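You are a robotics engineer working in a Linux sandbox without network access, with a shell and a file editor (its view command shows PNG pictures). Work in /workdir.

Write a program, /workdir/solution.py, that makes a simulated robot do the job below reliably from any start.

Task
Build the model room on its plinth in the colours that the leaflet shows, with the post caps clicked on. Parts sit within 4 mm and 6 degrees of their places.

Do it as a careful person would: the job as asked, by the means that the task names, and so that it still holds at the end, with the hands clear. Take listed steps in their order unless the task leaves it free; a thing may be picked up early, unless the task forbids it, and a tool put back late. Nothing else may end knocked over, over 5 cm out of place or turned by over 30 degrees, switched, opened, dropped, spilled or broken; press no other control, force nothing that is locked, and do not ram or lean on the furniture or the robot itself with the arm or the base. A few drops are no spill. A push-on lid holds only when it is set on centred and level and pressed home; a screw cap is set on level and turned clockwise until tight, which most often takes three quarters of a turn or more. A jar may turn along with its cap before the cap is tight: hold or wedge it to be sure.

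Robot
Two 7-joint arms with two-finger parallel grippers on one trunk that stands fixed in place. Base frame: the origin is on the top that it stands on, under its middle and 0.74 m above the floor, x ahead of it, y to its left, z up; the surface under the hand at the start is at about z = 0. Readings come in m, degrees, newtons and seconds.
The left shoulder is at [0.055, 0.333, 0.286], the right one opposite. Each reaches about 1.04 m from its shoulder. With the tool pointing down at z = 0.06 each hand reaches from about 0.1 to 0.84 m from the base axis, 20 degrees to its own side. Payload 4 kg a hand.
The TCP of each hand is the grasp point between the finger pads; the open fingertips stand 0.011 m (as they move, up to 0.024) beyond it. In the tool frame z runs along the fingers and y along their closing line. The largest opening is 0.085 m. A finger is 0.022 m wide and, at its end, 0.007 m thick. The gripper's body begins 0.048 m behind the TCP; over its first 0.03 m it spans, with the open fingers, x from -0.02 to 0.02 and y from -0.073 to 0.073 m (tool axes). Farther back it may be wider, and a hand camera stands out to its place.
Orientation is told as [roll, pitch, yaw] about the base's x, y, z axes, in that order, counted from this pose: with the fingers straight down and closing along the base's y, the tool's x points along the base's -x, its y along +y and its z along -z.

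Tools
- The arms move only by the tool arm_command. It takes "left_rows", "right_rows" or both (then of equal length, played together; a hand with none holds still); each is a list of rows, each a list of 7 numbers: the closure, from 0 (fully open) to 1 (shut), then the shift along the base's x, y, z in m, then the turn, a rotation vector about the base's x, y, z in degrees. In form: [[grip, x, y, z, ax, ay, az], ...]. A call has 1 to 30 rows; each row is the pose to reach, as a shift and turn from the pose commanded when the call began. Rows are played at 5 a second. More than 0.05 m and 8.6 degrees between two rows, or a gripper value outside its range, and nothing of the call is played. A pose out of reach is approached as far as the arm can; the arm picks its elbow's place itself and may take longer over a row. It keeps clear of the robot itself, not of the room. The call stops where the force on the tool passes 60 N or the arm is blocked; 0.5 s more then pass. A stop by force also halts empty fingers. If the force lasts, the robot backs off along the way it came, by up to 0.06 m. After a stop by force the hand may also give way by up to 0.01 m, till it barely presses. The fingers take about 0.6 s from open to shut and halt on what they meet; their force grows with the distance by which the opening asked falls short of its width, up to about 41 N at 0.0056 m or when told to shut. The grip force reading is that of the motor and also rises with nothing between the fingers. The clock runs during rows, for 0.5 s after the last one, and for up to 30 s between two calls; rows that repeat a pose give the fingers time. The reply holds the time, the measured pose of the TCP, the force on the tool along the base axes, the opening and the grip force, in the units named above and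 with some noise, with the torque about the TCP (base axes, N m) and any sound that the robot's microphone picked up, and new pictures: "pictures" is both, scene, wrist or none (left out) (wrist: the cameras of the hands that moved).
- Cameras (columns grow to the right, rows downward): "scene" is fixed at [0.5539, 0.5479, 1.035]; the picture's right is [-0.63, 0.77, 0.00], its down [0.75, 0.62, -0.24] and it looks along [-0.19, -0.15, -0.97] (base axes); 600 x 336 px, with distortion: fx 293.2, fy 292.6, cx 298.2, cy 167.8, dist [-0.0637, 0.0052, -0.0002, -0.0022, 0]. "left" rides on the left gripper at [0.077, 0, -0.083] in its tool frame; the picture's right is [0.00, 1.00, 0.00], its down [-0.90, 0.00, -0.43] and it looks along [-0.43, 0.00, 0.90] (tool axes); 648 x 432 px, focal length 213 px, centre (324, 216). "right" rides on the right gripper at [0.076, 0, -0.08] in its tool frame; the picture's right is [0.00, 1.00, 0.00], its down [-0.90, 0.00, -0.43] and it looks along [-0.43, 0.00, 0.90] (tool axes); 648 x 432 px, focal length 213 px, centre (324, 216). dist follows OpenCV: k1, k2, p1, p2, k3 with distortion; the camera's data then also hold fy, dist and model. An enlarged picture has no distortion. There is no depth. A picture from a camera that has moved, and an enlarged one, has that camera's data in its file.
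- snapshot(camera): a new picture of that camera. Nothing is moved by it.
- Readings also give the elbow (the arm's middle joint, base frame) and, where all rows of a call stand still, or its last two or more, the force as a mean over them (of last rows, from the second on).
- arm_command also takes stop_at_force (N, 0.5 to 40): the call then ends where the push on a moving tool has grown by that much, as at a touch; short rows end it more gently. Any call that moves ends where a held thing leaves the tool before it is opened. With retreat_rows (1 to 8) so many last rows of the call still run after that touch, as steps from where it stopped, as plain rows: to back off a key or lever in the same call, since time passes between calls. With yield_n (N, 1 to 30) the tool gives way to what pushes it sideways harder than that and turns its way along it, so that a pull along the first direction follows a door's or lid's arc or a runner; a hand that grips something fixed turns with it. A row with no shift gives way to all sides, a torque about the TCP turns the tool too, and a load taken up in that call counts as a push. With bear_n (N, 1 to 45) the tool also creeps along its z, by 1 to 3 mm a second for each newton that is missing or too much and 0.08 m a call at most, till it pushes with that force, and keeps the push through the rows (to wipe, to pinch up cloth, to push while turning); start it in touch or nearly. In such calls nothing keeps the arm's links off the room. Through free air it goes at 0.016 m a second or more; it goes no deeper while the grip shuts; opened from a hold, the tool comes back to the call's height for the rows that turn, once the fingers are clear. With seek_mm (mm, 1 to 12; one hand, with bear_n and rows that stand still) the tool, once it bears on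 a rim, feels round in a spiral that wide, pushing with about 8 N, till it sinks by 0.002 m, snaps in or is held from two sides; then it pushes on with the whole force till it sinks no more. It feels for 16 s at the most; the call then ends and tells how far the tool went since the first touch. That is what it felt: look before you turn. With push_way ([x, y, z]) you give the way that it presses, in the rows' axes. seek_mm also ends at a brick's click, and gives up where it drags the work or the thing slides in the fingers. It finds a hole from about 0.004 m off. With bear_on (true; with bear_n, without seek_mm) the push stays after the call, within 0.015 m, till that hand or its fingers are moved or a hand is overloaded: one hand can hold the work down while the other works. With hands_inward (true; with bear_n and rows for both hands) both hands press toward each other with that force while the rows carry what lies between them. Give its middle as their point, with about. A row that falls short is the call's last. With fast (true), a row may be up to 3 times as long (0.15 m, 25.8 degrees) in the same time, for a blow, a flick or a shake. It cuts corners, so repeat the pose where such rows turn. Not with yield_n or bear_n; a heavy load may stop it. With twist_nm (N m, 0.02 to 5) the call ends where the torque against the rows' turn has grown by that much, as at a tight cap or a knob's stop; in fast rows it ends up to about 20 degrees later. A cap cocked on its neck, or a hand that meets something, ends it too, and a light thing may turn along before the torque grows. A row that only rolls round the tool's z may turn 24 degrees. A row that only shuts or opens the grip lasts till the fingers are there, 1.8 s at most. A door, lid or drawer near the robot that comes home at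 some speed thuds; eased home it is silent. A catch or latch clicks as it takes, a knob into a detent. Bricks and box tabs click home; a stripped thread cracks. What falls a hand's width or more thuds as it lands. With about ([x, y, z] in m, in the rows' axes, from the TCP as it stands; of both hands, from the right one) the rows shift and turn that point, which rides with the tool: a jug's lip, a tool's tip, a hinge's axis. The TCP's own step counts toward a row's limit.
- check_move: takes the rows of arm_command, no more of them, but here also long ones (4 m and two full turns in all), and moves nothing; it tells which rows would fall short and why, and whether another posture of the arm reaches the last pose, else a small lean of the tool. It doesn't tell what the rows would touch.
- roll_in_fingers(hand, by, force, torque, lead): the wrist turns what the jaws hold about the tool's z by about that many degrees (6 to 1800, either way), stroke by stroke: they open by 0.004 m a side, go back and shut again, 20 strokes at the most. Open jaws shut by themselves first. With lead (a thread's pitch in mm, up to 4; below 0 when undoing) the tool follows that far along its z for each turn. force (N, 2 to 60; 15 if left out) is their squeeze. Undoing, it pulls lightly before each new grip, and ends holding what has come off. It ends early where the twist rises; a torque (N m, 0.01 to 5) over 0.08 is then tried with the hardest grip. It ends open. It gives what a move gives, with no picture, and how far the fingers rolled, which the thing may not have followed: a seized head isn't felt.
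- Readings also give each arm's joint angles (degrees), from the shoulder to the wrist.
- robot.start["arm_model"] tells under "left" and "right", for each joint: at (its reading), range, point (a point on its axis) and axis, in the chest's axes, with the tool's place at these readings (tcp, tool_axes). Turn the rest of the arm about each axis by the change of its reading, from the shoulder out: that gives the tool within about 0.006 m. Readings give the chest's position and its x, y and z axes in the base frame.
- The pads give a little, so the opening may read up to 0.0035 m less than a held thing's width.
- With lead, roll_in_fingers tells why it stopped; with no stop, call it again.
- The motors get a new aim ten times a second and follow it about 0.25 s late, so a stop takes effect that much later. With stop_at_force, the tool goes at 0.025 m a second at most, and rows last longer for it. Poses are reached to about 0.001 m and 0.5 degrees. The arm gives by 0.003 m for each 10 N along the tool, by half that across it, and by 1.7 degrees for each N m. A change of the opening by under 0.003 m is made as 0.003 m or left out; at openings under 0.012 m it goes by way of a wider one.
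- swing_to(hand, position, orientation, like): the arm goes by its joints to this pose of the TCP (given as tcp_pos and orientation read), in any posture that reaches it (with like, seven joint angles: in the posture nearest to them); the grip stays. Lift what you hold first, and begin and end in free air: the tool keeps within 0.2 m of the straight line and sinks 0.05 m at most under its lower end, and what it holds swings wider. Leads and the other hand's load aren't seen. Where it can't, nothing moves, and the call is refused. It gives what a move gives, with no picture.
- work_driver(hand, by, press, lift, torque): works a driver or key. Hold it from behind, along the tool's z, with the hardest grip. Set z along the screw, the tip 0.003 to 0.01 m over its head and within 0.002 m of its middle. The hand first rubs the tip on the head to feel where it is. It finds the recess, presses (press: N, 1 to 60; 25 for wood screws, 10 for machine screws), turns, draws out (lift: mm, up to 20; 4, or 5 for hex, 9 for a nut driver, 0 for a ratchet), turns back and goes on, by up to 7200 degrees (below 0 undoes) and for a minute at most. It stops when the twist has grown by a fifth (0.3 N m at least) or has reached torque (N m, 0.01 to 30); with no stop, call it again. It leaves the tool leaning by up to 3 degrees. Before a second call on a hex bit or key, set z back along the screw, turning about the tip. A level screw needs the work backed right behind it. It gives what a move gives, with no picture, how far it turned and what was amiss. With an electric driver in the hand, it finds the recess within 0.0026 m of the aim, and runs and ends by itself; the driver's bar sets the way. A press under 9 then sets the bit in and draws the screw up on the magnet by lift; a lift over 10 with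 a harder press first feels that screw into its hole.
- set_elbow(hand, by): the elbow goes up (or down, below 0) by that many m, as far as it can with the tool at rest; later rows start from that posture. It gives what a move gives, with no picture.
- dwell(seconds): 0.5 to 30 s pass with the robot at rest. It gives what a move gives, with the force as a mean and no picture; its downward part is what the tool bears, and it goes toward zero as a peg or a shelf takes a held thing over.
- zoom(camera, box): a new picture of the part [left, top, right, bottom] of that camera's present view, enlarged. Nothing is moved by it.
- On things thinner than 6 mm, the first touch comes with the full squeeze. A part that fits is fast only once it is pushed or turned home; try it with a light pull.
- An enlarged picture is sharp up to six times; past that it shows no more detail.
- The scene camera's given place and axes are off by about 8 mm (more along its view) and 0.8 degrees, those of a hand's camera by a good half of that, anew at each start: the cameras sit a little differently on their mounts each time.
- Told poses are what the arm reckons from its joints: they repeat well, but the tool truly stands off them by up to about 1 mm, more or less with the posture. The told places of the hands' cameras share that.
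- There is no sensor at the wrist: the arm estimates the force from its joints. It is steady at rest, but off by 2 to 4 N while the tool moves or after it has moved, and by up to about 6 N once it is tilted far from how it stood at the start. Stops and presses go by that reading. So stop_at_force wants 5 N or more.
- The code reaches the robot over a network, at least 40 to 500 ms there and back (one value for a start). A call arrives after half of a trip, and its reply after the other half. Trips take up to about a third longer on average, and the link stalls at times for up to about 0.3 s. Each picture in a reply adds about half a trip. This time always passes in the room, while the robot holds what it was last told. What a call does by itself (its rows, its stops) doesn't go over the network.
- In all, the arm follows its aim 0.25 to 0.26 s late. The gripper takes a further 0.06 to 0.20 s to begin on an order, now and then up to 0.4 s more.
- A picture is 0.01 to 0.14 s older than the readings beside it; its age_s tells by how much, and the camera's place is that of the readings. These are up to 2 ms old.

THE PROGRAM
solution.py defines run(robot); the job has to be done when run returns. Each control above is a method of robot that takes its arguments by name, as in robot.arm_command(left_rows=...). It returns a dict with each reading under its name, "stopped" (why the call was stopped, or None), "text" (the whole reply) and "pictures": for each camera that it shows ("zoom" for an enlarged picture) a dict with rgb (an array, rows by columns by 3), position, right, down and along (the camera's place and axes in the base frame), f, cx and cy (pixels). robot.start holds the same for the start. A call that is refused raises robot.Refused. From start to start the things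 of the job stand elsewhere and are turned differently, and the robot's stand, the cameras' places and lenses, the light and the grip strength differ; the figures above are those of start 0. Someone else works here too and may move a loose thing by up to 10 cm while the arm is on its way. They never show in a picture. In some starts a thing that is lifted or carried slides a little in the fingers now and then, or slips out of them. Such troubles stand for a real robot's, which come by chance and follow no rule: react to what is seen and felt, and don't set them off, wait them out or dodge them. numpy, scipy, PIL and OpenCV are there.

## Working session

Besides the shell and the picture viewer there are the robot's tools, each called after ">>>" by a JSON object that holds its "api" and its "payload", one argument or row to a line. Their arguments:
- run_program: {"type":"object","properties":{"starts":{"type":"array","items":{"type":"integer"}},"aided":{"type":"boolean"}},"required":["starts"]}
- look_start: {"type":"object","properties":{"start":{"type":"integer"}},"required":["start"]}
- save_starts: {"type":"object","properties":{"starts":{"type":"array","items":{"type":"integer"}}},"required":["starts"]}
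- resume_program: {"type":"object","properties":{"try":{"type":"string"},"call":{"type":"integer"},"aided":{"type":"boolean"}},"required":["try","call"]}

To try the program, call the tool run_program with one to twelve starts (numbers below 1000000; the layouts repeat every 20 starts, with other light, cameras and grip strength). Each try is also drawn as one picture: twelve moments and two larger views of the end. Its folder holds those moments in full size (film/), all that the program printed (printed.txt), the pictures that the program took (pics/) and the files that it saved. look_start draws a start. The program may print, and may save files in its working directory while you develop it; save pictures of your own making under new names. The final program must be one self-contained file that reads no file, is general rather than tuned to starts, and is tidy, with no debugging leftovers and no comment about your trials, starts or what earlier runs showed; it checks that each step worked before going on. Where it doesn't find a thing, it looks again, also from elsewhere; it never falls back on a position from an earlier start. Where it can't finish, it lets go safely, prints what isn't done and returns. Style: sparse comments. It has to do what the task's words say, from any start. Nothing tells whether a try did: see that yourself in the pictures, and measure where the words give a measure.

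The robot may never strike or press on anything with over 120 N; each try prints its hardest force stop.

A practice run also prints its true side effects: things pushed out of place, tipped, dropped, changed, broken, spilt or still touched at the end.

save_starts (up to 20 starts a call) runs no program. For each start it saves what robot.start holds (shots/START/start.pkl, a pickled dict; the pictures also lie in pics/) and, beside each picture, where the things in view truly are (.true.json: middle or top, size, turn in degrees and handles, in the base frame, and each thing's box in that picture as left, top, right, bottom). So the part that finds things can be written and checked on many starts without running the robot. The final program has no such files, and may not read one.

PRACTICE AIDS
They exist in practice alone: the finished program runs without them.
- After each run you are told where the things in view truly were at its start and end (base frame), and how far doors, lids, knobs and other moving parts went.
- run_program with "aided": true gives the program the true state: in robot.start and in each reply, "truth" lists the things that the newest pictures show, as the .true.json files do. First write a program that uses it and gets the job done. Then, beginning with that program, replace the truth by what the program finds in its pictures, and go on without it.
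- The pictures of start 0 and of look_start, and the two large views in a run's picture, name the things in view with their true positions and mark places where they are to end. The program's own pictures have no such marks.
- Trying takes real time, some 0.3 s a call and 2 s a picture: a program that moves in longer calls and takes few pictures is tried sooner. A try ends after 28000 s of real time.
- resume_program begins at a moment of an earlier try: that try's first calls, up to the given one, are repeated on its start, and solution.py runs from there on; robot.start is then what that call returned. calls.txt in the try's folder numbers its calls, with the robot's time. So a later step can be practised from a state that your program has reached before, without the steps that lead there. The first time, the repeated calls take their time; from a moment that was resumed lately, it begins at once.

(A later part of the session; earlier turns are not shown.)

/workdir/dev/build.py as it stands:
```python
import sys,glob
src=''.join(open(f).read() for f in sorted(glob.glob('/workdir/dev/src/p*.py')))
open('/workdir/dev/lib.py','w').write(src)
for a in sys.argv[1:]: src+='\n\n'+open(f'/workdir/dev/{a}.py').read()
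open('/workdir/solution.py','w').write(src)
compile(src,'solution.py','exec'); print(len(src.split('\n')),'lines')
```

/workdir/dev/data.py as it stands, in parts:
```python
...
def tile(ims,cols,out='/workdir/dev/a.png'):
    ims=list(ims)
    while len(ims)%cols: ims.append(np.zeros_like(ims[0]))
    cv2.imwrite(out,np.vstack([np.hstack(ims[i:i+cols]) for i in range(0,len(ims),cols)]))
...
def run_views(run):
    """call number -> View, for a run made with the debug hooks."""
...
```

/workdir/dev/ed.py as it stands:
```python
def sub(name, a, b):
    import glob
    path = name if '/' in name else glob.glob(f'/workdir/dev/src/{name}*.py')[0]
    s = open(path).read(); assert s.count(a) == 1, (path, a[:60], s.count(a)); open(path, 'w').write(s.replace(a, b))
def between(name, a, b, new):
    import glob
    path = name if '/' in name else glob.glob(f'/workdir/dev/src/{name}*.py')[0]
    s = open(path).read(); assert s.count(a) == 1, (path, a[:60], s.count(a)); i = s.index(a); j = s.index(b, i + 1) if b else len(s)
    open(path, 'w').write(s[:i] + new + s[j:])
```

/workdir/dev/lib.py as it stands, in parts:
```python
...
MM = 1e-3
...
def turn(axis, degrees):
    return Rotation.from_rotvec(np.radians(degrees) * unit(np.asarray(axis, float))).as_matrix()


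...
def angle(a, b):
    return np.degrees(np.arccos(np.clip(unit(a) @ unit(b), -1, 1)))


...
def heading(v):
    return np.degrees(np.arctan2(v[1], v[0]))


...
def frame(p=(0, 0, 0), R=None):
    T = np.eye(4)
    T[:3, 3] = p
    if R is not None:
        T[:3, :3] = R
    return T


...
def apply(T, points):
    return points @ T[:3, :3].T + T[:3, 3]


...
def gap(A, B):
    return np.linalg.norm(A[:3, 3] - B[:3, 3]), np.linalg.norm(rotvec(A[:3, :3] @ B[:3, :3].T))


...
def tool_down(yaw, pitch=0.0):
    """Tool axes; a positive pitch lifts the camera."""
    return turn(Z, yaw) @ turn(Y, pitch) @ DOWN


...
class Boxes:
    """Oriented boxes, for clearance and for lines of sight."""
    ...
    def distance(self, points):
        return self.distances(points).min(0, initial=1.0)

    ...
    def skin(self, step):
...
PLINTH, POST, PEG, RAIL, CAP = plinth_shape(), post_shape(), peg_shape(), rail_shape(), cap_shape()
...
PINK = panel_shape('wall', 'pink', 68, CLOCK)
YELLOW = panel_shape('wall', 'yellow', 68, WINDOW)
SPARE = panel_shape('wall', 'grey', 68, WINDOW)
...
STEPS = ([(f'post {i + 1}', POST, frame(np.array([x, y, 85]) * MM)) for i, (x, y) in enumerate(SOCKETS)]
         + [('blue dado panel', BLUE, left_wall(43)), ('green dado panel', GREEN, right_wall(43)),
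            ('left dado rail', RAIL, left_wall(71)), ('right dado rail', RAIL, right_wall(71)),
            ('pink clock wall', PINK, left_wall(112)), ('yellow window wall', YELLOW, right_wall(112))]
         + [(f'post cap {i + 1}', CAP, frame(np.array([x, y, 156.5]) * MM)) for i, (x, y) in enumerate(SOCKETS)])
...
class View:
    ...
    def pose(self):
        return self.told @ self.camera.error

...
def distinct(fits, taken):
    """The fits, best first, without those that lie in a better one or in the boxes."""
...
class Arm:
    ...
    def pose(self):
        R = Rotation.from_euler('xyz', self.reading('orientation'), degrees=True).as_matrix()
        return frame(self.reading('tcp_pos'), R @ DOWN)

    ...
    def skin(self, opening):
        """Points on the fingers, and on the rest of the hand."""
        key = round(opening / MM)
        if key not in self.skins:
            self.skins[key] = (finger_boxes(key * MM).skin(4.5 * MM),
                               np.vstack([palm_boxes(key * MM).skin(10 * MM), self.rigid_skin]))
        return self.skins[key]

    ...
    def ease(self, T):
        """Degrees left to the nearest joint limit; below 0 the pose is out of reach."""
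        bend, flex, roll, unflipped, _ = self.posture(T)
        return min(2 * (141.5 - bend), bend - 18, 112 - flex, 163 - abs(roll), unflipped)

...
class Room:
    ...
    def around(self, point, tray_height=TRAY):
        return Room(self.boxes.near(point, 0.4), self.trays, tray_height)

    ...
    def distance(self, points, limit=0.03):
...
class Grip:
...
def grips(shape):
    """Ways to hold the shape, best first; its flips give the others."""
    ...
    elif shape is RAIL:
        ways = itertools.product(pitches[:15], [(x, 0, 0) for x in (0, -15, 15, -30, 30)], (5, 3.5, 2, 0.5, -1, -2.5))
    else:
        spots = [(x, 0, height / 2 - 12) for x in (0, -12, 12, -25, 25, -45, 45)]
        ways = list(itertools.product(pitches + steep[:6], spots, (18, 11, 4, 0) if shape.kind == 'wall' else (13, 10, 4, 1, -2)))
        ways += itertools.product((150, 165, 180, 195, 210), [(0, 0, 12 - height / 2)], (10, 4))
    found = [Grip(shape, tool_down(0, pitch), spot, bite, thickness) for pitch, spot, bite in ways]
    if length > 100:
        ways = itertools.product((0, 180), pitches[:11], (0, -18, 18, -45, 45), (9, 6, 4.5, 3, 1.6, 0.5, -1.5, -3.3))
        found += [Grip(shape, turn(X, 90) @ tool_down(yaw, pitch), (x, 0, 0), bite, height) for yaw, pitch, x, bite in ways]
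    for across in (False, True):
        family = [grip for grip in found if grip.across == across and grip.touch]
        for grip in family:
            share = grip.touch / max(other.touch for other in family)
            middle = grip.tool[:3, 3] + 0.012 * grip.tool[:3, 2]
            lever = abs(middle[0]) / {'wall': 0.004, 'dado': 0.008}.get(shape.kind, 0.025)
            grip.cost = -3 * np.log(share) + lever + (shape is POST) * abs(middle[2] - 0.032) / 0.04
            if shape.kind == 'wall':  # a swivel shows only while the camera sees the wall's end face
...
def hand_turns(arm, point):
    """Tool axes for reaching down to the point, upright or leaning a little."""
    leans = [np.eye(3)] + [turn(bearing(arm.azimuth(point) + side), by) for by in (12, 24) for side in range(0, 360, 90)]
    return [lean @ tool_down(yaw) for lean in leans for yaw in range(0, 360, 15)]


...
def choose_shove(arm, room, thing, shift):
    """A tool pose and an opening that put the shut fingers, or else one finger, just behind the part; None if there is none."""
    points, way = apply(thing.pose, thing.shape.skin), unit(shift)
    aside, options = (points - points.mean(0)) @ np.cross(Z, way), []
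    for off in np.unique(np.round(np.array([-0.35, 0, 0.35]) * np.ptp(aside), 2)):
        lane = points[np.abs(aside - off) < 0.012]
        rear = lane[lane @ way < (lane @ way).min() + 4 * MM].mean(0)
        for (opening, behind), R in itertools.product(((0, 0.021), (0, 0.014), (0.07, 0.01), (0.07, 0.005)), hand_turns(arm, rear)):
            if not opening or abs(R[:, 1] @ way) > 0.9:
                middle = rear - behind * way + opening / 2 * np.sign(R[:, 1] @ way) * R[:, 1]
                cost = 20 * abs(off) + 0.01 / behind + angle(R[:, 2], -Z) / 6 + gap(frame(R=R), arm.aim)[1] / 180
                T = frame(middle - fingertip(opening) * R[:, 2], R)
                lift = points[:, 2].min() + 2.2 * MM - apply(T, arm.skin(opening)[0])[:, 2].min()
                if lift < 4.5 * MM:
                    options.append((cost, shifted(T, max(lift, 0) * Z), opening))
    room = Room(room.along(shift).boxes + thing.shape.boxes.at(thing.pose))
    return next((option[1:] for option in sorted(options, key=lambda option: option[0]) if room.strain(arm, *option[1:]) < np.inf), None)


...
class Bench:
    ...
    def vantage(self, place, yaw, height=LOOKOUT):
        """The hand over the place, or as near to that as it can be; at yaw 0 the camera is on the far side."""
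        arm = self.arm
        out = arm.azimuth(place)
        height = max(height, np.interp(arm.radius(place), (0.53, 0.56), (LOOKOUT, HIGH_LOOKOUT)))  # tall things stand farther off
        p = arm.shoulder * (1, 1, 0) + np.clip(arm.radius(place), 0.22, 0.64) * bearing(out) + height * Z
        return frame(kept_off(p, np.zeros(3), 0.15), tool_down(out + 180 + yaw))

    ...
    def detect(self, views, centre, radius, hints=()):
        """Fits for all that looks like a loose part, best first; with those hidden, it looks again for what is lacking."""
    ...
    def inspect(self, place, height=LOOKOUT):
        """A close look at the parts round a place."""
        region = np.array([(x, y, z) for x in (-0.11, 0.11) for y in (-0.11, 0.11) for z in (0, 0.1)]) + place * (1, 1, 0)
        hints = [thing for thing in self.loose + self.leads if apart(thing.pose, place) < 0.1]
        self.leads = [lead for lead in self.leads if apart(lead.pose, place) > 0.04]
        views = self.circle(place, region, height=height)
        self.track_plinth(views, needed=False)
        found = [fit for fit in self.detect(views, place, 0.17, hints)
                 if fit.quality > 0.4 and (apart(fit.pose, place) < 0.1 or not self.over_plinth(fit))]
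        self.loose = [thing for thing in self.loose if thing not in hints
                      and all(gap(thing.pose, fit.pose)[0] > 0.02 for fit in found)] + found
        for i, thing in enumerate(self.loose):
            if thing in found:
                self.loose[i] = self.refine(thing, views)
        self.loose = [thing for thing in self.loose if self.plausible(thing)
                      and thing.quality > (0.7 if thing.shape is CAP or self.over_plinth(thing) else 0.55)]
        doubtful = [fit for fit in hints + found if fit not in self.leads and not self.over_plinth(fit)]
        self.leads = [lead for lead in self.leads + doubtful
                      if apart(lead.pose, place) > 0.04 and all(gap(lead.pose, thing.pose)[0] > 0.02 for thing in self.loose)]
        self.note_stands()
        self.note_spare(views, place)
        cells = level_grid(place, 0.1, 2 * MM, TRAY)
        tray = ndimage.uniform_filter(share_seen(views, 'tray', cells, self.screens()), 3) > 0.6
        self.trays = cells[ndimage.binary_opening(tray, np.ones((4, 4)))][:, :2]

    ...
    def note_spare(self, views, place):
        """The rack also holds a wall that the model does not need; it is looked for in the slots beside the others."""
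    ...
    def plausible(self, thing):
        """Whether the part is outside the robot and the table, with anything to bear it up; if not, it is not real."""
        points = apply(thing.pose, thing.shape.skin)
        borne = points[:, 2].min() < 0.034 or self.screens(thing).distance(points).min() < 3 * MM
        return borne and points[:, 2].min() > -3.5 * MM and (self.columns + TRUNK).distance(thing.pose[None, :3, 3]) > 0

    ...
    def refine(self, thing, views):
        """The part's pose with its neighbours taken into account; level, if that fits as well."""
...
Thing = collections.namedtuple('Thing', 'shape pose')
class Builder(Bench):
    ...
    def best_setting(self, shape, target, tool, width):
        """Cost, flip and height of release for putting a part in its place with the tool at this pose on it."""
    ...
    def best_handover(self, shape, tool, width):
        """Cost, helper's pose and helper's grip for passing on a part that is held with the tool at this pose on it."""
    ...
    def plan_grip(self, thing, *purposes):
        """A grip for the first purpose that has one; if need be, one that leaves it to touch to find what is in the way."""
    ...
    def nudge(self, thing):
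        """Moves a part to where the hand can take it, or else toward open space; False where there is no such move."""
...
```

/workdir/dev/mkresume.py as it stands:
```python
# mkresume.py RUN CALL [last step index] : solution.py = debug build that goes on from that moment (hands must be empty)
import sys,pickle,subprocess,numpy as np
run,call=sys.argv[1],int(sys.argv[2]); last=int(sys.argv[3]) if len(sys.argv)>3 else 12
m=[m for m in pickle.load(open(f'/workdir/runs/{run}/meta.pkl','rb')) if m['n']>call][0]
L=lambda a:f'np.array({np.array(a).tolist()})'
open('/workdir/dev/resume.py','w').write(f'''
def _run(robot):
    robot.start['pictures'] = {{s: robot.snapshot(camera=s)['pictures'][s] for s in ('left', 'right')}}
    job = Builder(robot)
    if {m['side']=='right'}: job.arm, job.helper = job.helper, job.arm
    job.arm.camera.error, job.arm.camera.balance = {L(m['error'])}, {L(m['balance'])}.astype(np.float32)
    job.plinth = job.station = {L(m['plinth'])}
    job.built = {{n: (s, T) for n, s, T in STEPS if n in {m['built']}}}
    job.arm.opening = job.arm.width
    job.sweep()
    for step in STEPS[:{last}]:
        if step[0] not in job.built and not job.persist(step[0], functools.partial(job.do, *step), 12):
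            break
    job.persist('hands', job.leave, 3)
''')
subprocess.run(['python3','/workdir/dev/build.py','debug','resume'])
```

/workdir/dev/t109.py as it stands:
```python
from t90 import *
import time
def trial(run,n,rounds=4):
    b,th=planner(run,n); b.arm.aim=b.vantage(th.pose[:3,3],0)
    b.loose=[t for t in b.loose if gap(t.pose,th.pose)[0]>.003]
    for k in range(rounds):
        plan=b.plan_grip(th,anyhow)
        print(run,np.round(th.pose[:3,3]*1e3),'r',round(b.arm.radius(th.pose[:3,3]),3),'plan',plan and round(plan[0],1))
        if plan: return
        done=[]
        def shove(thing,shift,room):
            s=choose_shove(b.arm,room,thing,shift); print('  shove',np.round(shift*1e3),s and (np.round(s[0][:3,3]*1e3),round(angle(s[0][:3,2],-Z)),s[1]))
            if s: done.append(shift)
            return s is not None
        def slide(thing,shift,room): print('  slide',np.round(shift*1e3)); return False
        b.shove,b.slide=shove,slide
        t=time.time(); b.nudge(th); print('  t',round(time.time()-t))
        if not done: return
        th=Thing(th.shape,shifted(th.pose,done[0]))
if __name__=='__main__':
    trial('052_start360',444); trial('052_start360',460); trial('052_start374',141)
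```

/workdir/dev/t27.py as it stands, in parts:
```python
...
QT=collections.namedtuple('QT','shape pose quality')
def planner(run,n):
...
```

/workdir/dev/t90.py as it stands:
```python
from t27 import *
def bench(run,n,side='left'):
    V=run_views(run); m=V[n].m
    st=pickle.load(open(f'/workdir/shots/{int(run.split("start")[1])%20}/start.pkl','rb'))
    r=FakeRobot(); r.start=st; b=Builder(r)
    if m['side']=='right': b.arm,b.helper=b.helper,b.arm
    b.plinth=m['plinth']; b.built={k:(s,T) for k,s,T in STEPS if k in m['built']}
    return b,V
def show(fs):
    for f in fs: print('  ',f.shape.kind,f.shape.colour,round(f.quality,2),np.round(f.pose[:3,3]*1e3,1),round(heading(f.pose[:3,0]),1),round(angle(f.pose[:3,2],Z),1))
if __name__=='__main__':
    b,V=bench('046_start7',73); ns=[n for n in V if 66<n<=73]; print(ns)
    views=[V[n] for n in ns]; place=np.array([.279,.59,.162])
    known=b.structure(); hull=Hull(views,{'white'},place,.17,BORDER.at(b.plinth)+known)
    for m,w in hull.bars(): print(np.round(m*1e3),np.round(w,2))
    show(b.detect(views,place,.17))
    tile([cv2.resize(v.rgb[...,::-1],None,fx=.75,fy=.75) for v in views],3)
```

```bash
cd /workdir/dev && sed -n '/^def distinct/,$p' src/p3_vision.py; diff <(sed -n '/^def distinct/,$p' src_050/p3_vision.py) <(sed -n '/^def distinct/,$p' src/p3_vision.py); cat > t111.py <<'EOF'
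from t90 import *
b,V=bench('052_start374',110); ns=[n for n in V if n<=110][-3:]
views=[V[n] for n in ns]; place=np.array([.307,.54,0])
show(b.detect(views,place,.17))
tile([v.rgb[...,::-1] for v in views[:2]],2)
EOF
python3 t111.py
```

```text
def distinct(fits, taken):
    """The fits, best first, without those that lie in a better one or in the boxes."""
    kept = []
    for fit in sorted(fits, key=lambda fit: -fit.quality):
        skin, core = (taken.distance(apply(fit.pose, scale * fit.shape.skin)) for scale in (1, 0.4))
        separate = np.mean(core < 0) < 0.6 and np.mean(skin < -1.5 * MM) < 0.12
        if fit.shape.kind in PANELS:
            twin = any(other.shape is fit.shape and gap(other.pose, fit.pose)[0] < 0.1 for other in kept)
            separate = (separate or fit.quality > 0.7) and not twin
        if separate and (fit.shape is not CAP or taken.distance(fit.pose[None, :3, 3]) > 3 * MM):
            kept.append(fit)
            taken = taken + fit.shape.boxes.at(fit.pose)
    return kept
5,8c5,10
<         clearance = taken.distance(apply(fit.pose, fit.shape.skin))
<         separate = np.mean(clearance < 1 * MM) < 0.45 and np.mean(clearance < -1.5 * MM) < 0.12
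<         twin = fit.shape.kind in PANELS and any(other.shape is fit.shape and gap(other.pose, fit.pose)[0] < 0.1 for other in kept)
<         if separate and not twin and (fit.shape is not CAP or taken.distance(fit.pose[None, :3, 3]) > 3 * MM):
---
>         skin, core = (taken.distance(apply(fit.pose, scale * fit.shape.skin)) for scale in (1, 0.4))
>         separate = np.mean(core < 0) < 0.6 and np.mean(skin < -1.5 * MM) < 0.12
>         if fit.shape.kind in PANELS:
>             twin = any(other.shape is fit.shape and gap(other.pose, fit.pose)[0] < 0.1 for other in kept)
>             separate = (separate or fit.quality > 0.7) and not twin
>         if separate and (fit.shape is not CAP or taken.distance(fit.pose[None, :3, 3]) > 3 * MM):
   post white 1.2 [212.2 418.5  11.9] -125.6 89.9
   post white 1.04 [383.7 509.9  30.8] -74.9 81.1
   cap gold 1.01 [239.9 526.3  10.6] 0.3 9.4
   cap gold 0.97 [359.3 587.1  16. ] 0.6 0.8
   rail white 0.69 [395.3 580.8  15. ] -91.2 2.9
   rail white 0.51 [213.4 417.8  30.5] 173.9 90.2
   post white 0.5 [355.  513.7  54.8] -74.0 47.4
   cap gold 0.49 [323.4 561.8  73.7] -0.4 8.9
   rail white 0.49 [377.2 574.3  49.1] 149.1 59.0
   rail white 0.45 [371.2 507.6  68.8] -115.2 85.4
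   post white 0.41 [446.1 583.6  18.4] -69.3 74.1
   rail white 0.4 [462.7 576.3  -6.6] 96.5 10.4
   post white 0.39 [394.5 551.1   5.5] 12.9 87.4
   rail white 0.37 [332.3 473.2 139. ] -124.1 55.8
   rail white 0.36 [381.5 596.3  53.4] -143.0 53.3
   rail white 0.28 [402.4 481.1  42. ] -160.2 55.8
   rail white 0.24 [330.2 562.3 110.3] -156.6 51.3
   post white 0.22 [438.  585.   21.1] -126.3 51.4
   rail white 0.21 [370.5 541.2  92. ] -132.3 91.3
   rail white 0.18 [413.8 534.6  54.4] -117.7 87.8
   rail white 0.16 [337.4 545.4 120.6] -157.7 53.9
```

```bash
cd /workdir/dev && cat > e103.py <<'EOF'
from ed import *
sub('p6', """        self.loose = [thing for thing in self.loose if thing not in hints
                      and all(gap(thing.pose, fit.pose)[0] > 0.02 for fit in found)] + found
        for i, thing in enumerate(self.loose):
            if thing in found:
                self.loose[i] = self.refine(thing, views)
        self.loose = [thing for thing in self.loose if self.plausible(thing)
""", """        others = [thing for thing in self.loose if thing not in hints and all(gap(thing.pose, fit.pose)[0] > 0.02 for fit in found)]
        self.loose = others + found
        for i, thing in enumerate(found, len(others)):
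            self.loose[i] = self.refine(thing, views)
        self.loose = others + distinct(self.loose[len(others):], Boxes())
        self.loose = [thing for thing in self.loose if self.plausible(thing)
""")
sub('p5', """        for (opening, behind), R in itertools.product(((0, 0.021), (0, 0.014), (0.07, 0.01), (0.07, 0.005)), hand_turns(arm, rear)):
""", """        turns = hand_turns(arm, rear) + [turn(np.cross(Z, way), 42) @ tool_down(heading(way) + yaw) for yaw in range(0, 360, 90)]
        for (opening, behind), R in itertools.product(((0, 0.021), (0, 0.014), (0, 0.012), (0.07, 0.01), (0.07, 0.005)), turns):
""")
sub('p5', "if lift < 4.5 * MM:", "if lift < (4 if opening else 8) * MM:")
EOF
python3 e103.py; cd ..; python3 dev/build.py; cd dev; sed -i 's/trial(.052_start360.,444); //; s/; trial(.052_start374.,141)//' t109.py; python3 t109.py; cat > t112.py <<'EOF'
from t90 import *
run='052_start362'
b,th=planner(run,569); V=run_views(run); views=[V[n] for n in (565,567,569)]
b.arm.aim=b.vantage(th.pose[:3,3],0)
b.loose=[t for t in b.loose if gap(t.pose,th.pose)[0]>.003]
b.spares=[Thing(SPARE,frame((.326,.072,.042),turn(Z,84)))]
b.note_spare(views,th.pose[:3,3]); show(b.spares)
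for pur in (lambda g:b.best_handover(th.shape,g.tool,g.width)[0],anyhow):
    p=b.plan_grip(th,pur); print(p and (round(p[0],1),np.round(p[2].tool[:3,3]*1e3),np.round((p[1]@p[2].tool)[:3,3]*1e3),p[3]))
def shove(thing,shift,room):
    s=choose_shove(b.arm,room,thing,shift); print('  shove',np.round(shift*1e3),s and (np.round(s[0][:3,3]*1e3),round(angle(s[0][:3,2],-Z)),s[1])); return s is not None
def slide(thing,shift,room): print('  slide',np.round(shift*1e3)); return False
b.shove,b.slide=shove,slide
b.nudge(th)
# ordinary grips beside the spare
b,V=bench('052_start357',332); b.built={k:(s,T) for k,s,T in STEPS[:7]}
P=lambda x,y,a:frame((x,y,.042),turn(Z,a))
b.loose=[QT(PINK,P(.362,.072,93),1),QT(YELLOW,P(.274,.068,93),1)]
for sp in ([],[Thing(SPARE,P(.318,.07,93))]):
  b.spares=sp
  for t,(n,s,T) in zip(b.loose,STEPS[7:9]):
    p=b.plan_grip(t,lambda g:b.best_setting(s,T,g.tool,g.width)[0]); print(round(p[0],2),np.round(p[2].tool[:3,3]*1e3),p[3])
EOF
python3 t112.py
```

```text
2281 lines
052_start360 [385. 353.  25.] r 0.325 plan None
  shove [-14. -38.   0.] None
  shove [ -7. -19.   0.] None
  slide [-14. -38.   0.]
  slide [ -7. -19.   0.]
  shove [ 47. -17.   0.] None
  slide [ 47. -17.   0.]
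  shove [23. -9.  0.] None
  slide [23. -9.  0.]
  t 44Traceback (most recent call last):
  File "/workdir/dev/t112.py", line 3, in <module>
    b,th=planner(run,569); V=run_views(run); views=[V[n] for n in (565,567,569)]
         ~~~~~~~^^^^^^^^^
  File "/workdir/dev/t27.py", line 5, in planner
    p=pickle.load(open(f'/workdir/runs/{run}/plan{n}.pkl','rb'))
                  ~~~~^^^^^^^^^^^^^^^^^^^^^^^^^^^^^^^^^^^^^^^^^
FileNotFoundError: [Errno 2] No such file or directory: '/workdir/runs/052_start362/plan569.pkl'
```

```bash
cd /workdir/dev && cat > e104.py <<'EOF'
from ed import *
sub('p5', """        turns = hand_turns(arm, rear) + [turn(np.cross(Z, way), 42) @ tool_down(heading(way) + yaw) for yaw in range(0, 360, 90)]
        for (opening, behind), R in itertools.product(((0, 0.021), (0, 0.014), (0, 0.012), (0.07, 0.01), (0.07, 0.005)), turns):
""", """        for (opening, behind), R in itertools.product(((0, 0.021), (0, 0.014), (0.07, 0.01), (0.07, 0.005)), hand_turns(arm, rear)):
""")
sub('p5', "if lift < (4 if opening else 8) * MM:", "if lift < 4.5 * MM:")
sub('p5', """        ways = itertools.product((0, 180), pitches[:11], (0, -18, 18, -45, 45), (9, 6, 4.5, 3, 1.6, 0.5, -1.5, -3.3))
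""", """        ways = list(itertools.product((0, 180), pitches[:11], (0, -18, 18, -45, 45), (9, 6, 4.5, 3, 1.6, 0.5, -1.5, -3.3)))
        for yaw, pitch, x, clear in itertools.product((0, 180), pitches[11:], (-52, 52), (1.4, 2)):  # for a part in a corner
            down = tool_down(0, pitch)[2]
            ways.append((yaw, pitch, x, (thickness / 2 - clear - 11 * abs(down[0])) / abs(down[2])))
""")
EOF
python3 e104.py; cd ..; python3 dev/build.py; cd dev; ls ../runs/052_start362/*.pkl | xargs -n1 basename | tr '\n' ' '; cat > t113.py <<'EOF'
from t90 import *
import time
print(len(grips(YELLOW)),len(grips(RAIL)))
for n in (444,460):
  b,th=planner('052_start360',n); b.arm.aim=b.vantage(th.pose[:3,3],0)
  b.loose=[t for t in b.loose if gap(t.pose,th.pose)[0]>.003]
  for pur in (lambda g:b.best_handover(th.shape,g.tool,g.width)[0],anyhow):
    t=time.time();p=b.plan_grip(th,pur); print(n,p and (round(p[0],1),np.round(p[2].tool[:3,3]*1e3),p[2].touch,np.round((p[1]@p[2].tool)[:3,3]*1e3),round(angle((p[1]@p[2].tool)[:3,2],-Z)),p[3]),round(time.time()-t))
EOF
python3 t113.py
```

```text
2283 lines
meta.pkl 1548 1390
444 None 8
444 None 8
460 None 7
460 None 8
```

```bash
cd /workdir/dev && cat > t114.py <<'EOF'
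from t90 import *
for n in (444,460):
  b,th=planner('052_start360',n); arm=b.arm
  b.loose=[t for t in b.loose if gap(t.pose,th.pose)[0]>.003]
  room=b.room(th,wary=False).around(th.pose[:3,3],0.0); res=[]
  for flip,yaw,pitch,x,clear in itertools.product(th.shape.flips,(0,180),(32,-32,40,-40,48,-48,56,-56),(-52,52,-58,58),(1.4,2)):
    d=tool_down(0,pitch)[2]
    g=Grip(th.shape,turn(X,90)@tool_down(yaw,pitch),(x,0,0),(3-clear-11*abs(d[0]))/abs(d[2]),68)
    T=th.pose@flip@g.tool
    if T[2,2]>-.5: continue
    fi,bo=(apply(T,p) for p in arm.skin(.076))
    f=min(room.distance(fi+r*Z) for r in (0,.02,.05)); bd=min(room.distance(bo+r*Z) for r in (0,.02,.05))
    sh=room.distance(apply(T,arm.skin(.068)[0]))
    res.append((round(min(f-.0012,bd-.002,arm.ease(T)/1000)*1e3,1),pitch,x,clear,g.touch,round(f*1e3,1),round(bd*1e3,1),round(sh*1e3,1),round(arm.ease(T)),round(bo[:,2].min()*1e3),round(fi[:,2].min()*1e3,1)))
  print(n)
  for r in sorted(res,reverse=True)[:6]: print('  ',*r)
EOF
python3 t114.py
```

```text
444
   2.8 -48 58 2 0 4.0 28.6 2.3 17 29 25.9
   2.6 -56 58 2 0 3.8 28.5 2.3 5 12 25.7
   2.5 -56 52 2 0 3.7 25.7 2.3 6 12 25.7
   2.2 -48 58 1.4 0 3.4 27.9 1.7 17 28 25.3
   2.0 -56 58 1.4 0 3.2 27.5 1.7 5 11 25.1
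   1.9 -56 52 1.4 0 3.1 24.8 1.7 7 11 25.1
460
   2.9 -32 58 2 0 4.1 6.4 1.9 38 58 26.0
   2.7 -40 52 2 4 3.9 8.4 1.9 28 46 25.8
   2.6 -40 58 2 0 3.8 14.3 1.9 27 46 25.8
   2.4 -48 58 2 0 3.6 22.8 1.9 16 29 25.5
   2.4 -48 52 2 0 3.6 16.8 1.9 17 29 25.5
   2.3 -32 58 1.4 1 3.5 6.0 1.3 39 58 25.4
```

```bash
cd /workdir/dev && sed -i 's/(-52,52,-58,58),(1.4,2)/(-44,44,-38,38),(1,1.4)/' t114.py && python3 t114.py
```

```text
444
   -1.2 -56 44 1.4 10 -0.0 23.0 1.7 8 11 25.1
   -1.3 -56 44 1 12 -0.1 22.4 1.3 8 11 24.7
   -1.7 -48 44 1.4 11 -0.5 14.0 1.7 19 28 25.3
   -1.7 -48 38 1.4 11 -0.5 8.1 1.2 20 28 25.3
   -1.8 -48 44 1 12 -0.6 13.6 1.3 19 28 24.9
   -1.8 -48 38 1 12 -0.6 7.7 1.1 20 28 24.9
460
   1.8 -48 44 1.4 11 3.0 8.2 1.3 19 28 24.9
   1.5 -56 44 1.4 10 2.7 17.2 1.3 8 11 24.7
   1.5 -56 38 1.4 12 2.7 11.2 1.3 9 11 24.7
   1.4 -48 44 1 12 2.6 7.8 0.9 19 28 24.5
   1.1 -56 44 1 12 2.3 16.6 0.9 8 10 24.3
   1.1 -56 38 1 13 2.3 10.6 0.9 9 10 24.3
```

```bash
cd /workdir/dev && cat > e105.py <<'EOF'
from ed import *
sub('p5', """        for yaw, pitch, x, clear in itertools.product((0, 180), pitches[11:], (-52, 52), (1.4, 2)):  # for a part in a corner
            down = tool_down(0, pitch)[2]
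            ways.append((yaw, pitch, x, (thickness / 2 - clear - 11 * abs(down[0])) / abs(down[2])))
""", """        for yaw, pitch, x in itertools.product((0, 180), pitches[11:], (-44, 44, -48, 48)):  # for a part that lies in a corner
            up = np.abs(tool_down(0, pitch)[2])
            ways.append((yaw, pitch, x, (thickness / 2 - 1.3 - 11 * up[0]) / up[2]))
""")
EOF
python3 e105.py; cd ..; python3 dev/build.py; cd dev; python3 t113.py; cat > t112.py <<'EOF'
from t90 import *
run='052_start362'
b,V=bench(run,569); views=[V[n] for n in (565,567,569)]
th=Thing(YELLOW,frame((.3724,.1317,.0229),turn(Z,-83.2)@turn(X,90)))
b.arm.aim=b.vantage(th.pose[:3,3],0)
b.spares=[Thing(SPARE,frame((.326,.072,.042),turn(Z,84)))]
b.note_spare(views,th.pose[:3,3]); show(b.spares)
for pur in (lambda g:b.best_handover(th.shape,g.tool,g.width)[0],anyhow):
    p=b.plan_grip(th,pur); print(p and (round(p[0],1),np.round(p[2].tool[:3,3]*1e3),np.round((p[1]@p[2].tool)[:3,3]*1e3),p[3]))
def shove(thing,shift,room):
    s=choose_shove(b.arm,room,thing,shift); print('  shove',np.round(shift*1e3),s and (np.round(s[0][:3,3]*1e3),round(angle(s[0][:3,2],-Z)),s[1])); return s is not None
def slide(thing,shift,room): print('  slide',np.round(shift*1e3)); return False
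b.shove,b.slide=shove,slide
b.nudge(th)
b,V=bench('052_start357',332); b.built={k:(s,T) for k,s,T in STEPS[:7]}
P=lambda x,y,a:frame((x,y,.042),turn(Z,a))
b.loose=[QT(PINK,P(.362,.072,93),1),QT(YELLOW,P(.274,.068,93),1)]
for sp in ([],[Thing(SPARE,P(.318,.07,93))]):
  b.spares=sp
  for t,(n,s,T) in zip(b.loose,STEPS[7:9]):
    p=b.plan_grip(t,lambda g:b.best_setting(s,T,g.tool,g.width)[0]); print(round(p[0],2),np.round(p[2].tool[:3,3]*1e3),p[3])
EOF
python3 t112.py
```

```text
2283 lines
1580 1394
444 None 9
444 None 8
460 (np.float64(25.0), array([ 63., -18.,  -0.]), np.int64(11), array([444., 331.,  43.]), 40, np.float64(0.084)) 2
460 (np.float64(23.2), array([ 63., -18.,  -0.]), np.int64(11), array([444., 331.,  43.]), 40, np.float64(0.084)) 2
   wall grey 1.02 [325.1  72.5  42.1] 83.9 0.5
(np.float64(13.8), array([45., -8.,  0.]), array([367., 176.,  31.]), np.float64(0.084))
(np.float64(13.7), array([ 45., -14.,   0.]), array([367., 176.,  37.]), np.float64(0.084))
  shove [-3. 25.  0.] (array([383.,  46.,  47.]), 0, 0)
1.09 [-1.  0. 28.] 0.022
1.09 [-1.  0. 28.] 0.022
1.87 [-2.  0. 35.] 0.022
1.87 [-2.  0. 35.] 0.022
```

```bash
cd /workdir && python3 dev/mkresume.py 052_start360 454 9 && grep -n "built" dev/resume.py | head -1
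```

```text
2433 lines
8:    job.built = {n: (s, T) for n, s, T in STEPS if n in ['post 1', 'post 2', 'post 3', 'blue dado panel', 'green dado panel', 'left dado rail', 'right dado rail', 'pink clock wall']}
```

>>> {"api": "resume_program", "payload": {
  "try": "052_start360",
  "call": 454,
  "aided": true
}}

```text
start 360: the program ran to its end; ended at 1259 s after 101 calls; force stops 0; side effects: none; picture: runs/053_start360/film.png
truly, at the start (base frame, m): model plinth middle [0.314, 0.338, 0.011], turned -12.0 degrees; grooved post middle [0.33, 0.536, 0.085], turned 90.0 degrees; grooved post middle [0.33, 0.59, 0.085], turned 90.0 degrees; grooved post middle [0.33, 0.644, 0.085], turned 90.0 degrees; green dado panel middle [0.442, 0.068, 0.029], turned 75.0 degrees; blue dado panel middle [0.484, 0.057, 0.029], turned 75.0 degrees; dado rail middle [0.445, 0.59, 0.015], turned 90.0 degrees; dado rail middle [0.49, 0.59, 0.015], turned 90.0 degrees; yellow window wall middle [0.314, 0.101, 0.042], turned 75.0 degrees; pink clock wall middle [0.399, 0.079, 0.042], turned 75.0 degrees; post cap middle [0.375, 0.536, 0.017], turned -103.0 degrees; post cap middle [0.29, 0.503, 0.009], turned -59.0 degrees; post cap middle [0.39, 0.646, 0.017], turned 90.0 degrees; grey window wall middle [0.357, 0.09, 0.042], turned 75.0 degrees; wall panel rack middle [0.399, 0.079, 0.01], turned 75.0 degrees; pump barrel middle [0.24, -0.1, 0.048], turned 90.0 degrees
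truly, at the end (base frame, m): model plinth middle [0.372, 0.344, 0.011], turned -12.0 degrees; grooved post middle [0.287, 0.288, 0.08], turned 78.0 degrees; grooved post middle [0.457, 0.399, 0.08], turned -12.0 degrees; grooved post middle [0.317, 0.429, 0.08], turned -12.0 degrees; green dado panel middle [0.387, 0.414, 0.043], turned 168.0 degrees; blue dado panel middle [0.302, 0.358, 0.043], turned -102.0 degrees; dado rail middle [0.302, 0.359, 0.071], turned -102.0 degrees; dado rail middle [0.387, 0.414, 0.071], turned -12.0 degrees; yellow window wall middle [0.387, 0.414, 0.112], turned 168.0 degrees; pink clock wall middle [0.302, 0.358, 0.112], turned -102.0 degrees; post cap middle [0.366, 0.541, 0.017], turned -106.0 degrees; post cap middle [0.29, 0.503, 0.009], turned -59.0 degrees; post cap middle [0.389, 0.646, 0.017], turned 90.0 degrees; dose collar middle [0.28, -0.255, 0.007], turned 90.0 degrees; plunger knob middle [0.277, -0.18, 0.013], turned 90.0 degrees; stirring paddle middle [0.135, -0.245, 0.061], turned 90.0 degrees
```

```bash
cd /workdir && cut -c1-170 runs/053_start360/log.txt | head -30; python3 dev/build.py
```

```text
[14] sweep -> cap/go1.13(390,645) cap/go1.07(366,541) cap/go1.02(291,503) cap/go0.47(129,-124)
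[14] do =========== yellow window wall t=1097 cpu=7
[34]  sweep -> cap/go1.10(390,646) cap/go1.04(291,503) cap/go0.98(367,541) cap/go0.45(135,-131)
[46]  sweep -> cap/go1.10(390,646) wall/ye1.09(385,353) cap/go1.05(367,541) cap/go0.58(134,-121)
[52]  inspect -> 
       wall/yel q1.12 s0.88 n630 (384.5,352.9,25.5)y-20.0t90.0 true(384,353,25)y160t90
[52]  pick wall/yel q1.12 s0.88 n630 (384.5,352.9,25.5)y-20.0t90.0 true(384,353,25)y160t90 grip(63,-18,-0) pitch90 cost19.5 open84
[57]  pick -> w0.068
[58]  hand_over 
[61]   measure_hold -> wall/yel q1.09 s0.92 n70 (379.3,153.0,280.2)y89.7t89.9 true(380,154,280)y-90t90 hold(-37.4,-0.3,55.0)(-37.7,-104.3,-104.0)
[66]  hand_over -> w0.0827 0.0061
[66]  take_back 
[67]   pick (380.1,153.2,279.3) true(380,154,278)y-90t0 grip(-1,0,28) pitch10 cost0.9 open22
[72]   pick -> w0.0061
[73]  take_back -> w0.0061 0.026
[79]  measure_hold -> wall/yel q1.15 s0.91 n116 (378.3,370.7,208.5)y168.1t0.2 true(378,371,209)y168t0 hold(4.9,-0.0,28.5)(0.1,10.2,0.0)
[79]  measure_pegs -> (-72.4,72.2) (71.9,72.0)
[89]  slide_in -> True tcp(387.6,413.8,140.6) seat(387.6,413.8,140.7) (0,) true(387,414,112)y168t0
[97]  find_in_place -> off(-0.3,0.2,0.2)t0.1 seat(387.2,413.8,111.8) true(387,414,112)y168t0
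[97]  measure_pegs -> (-72.3,72.4) (72.0,72.2) (-72.3,-72.1)
2283 lines
```

```bash
cd /workdir && rm -rf dev/src_054 && cp -r dev/src dev/src_054 && python3 dev/build.py debug stress
```

```text
2456 lines
```

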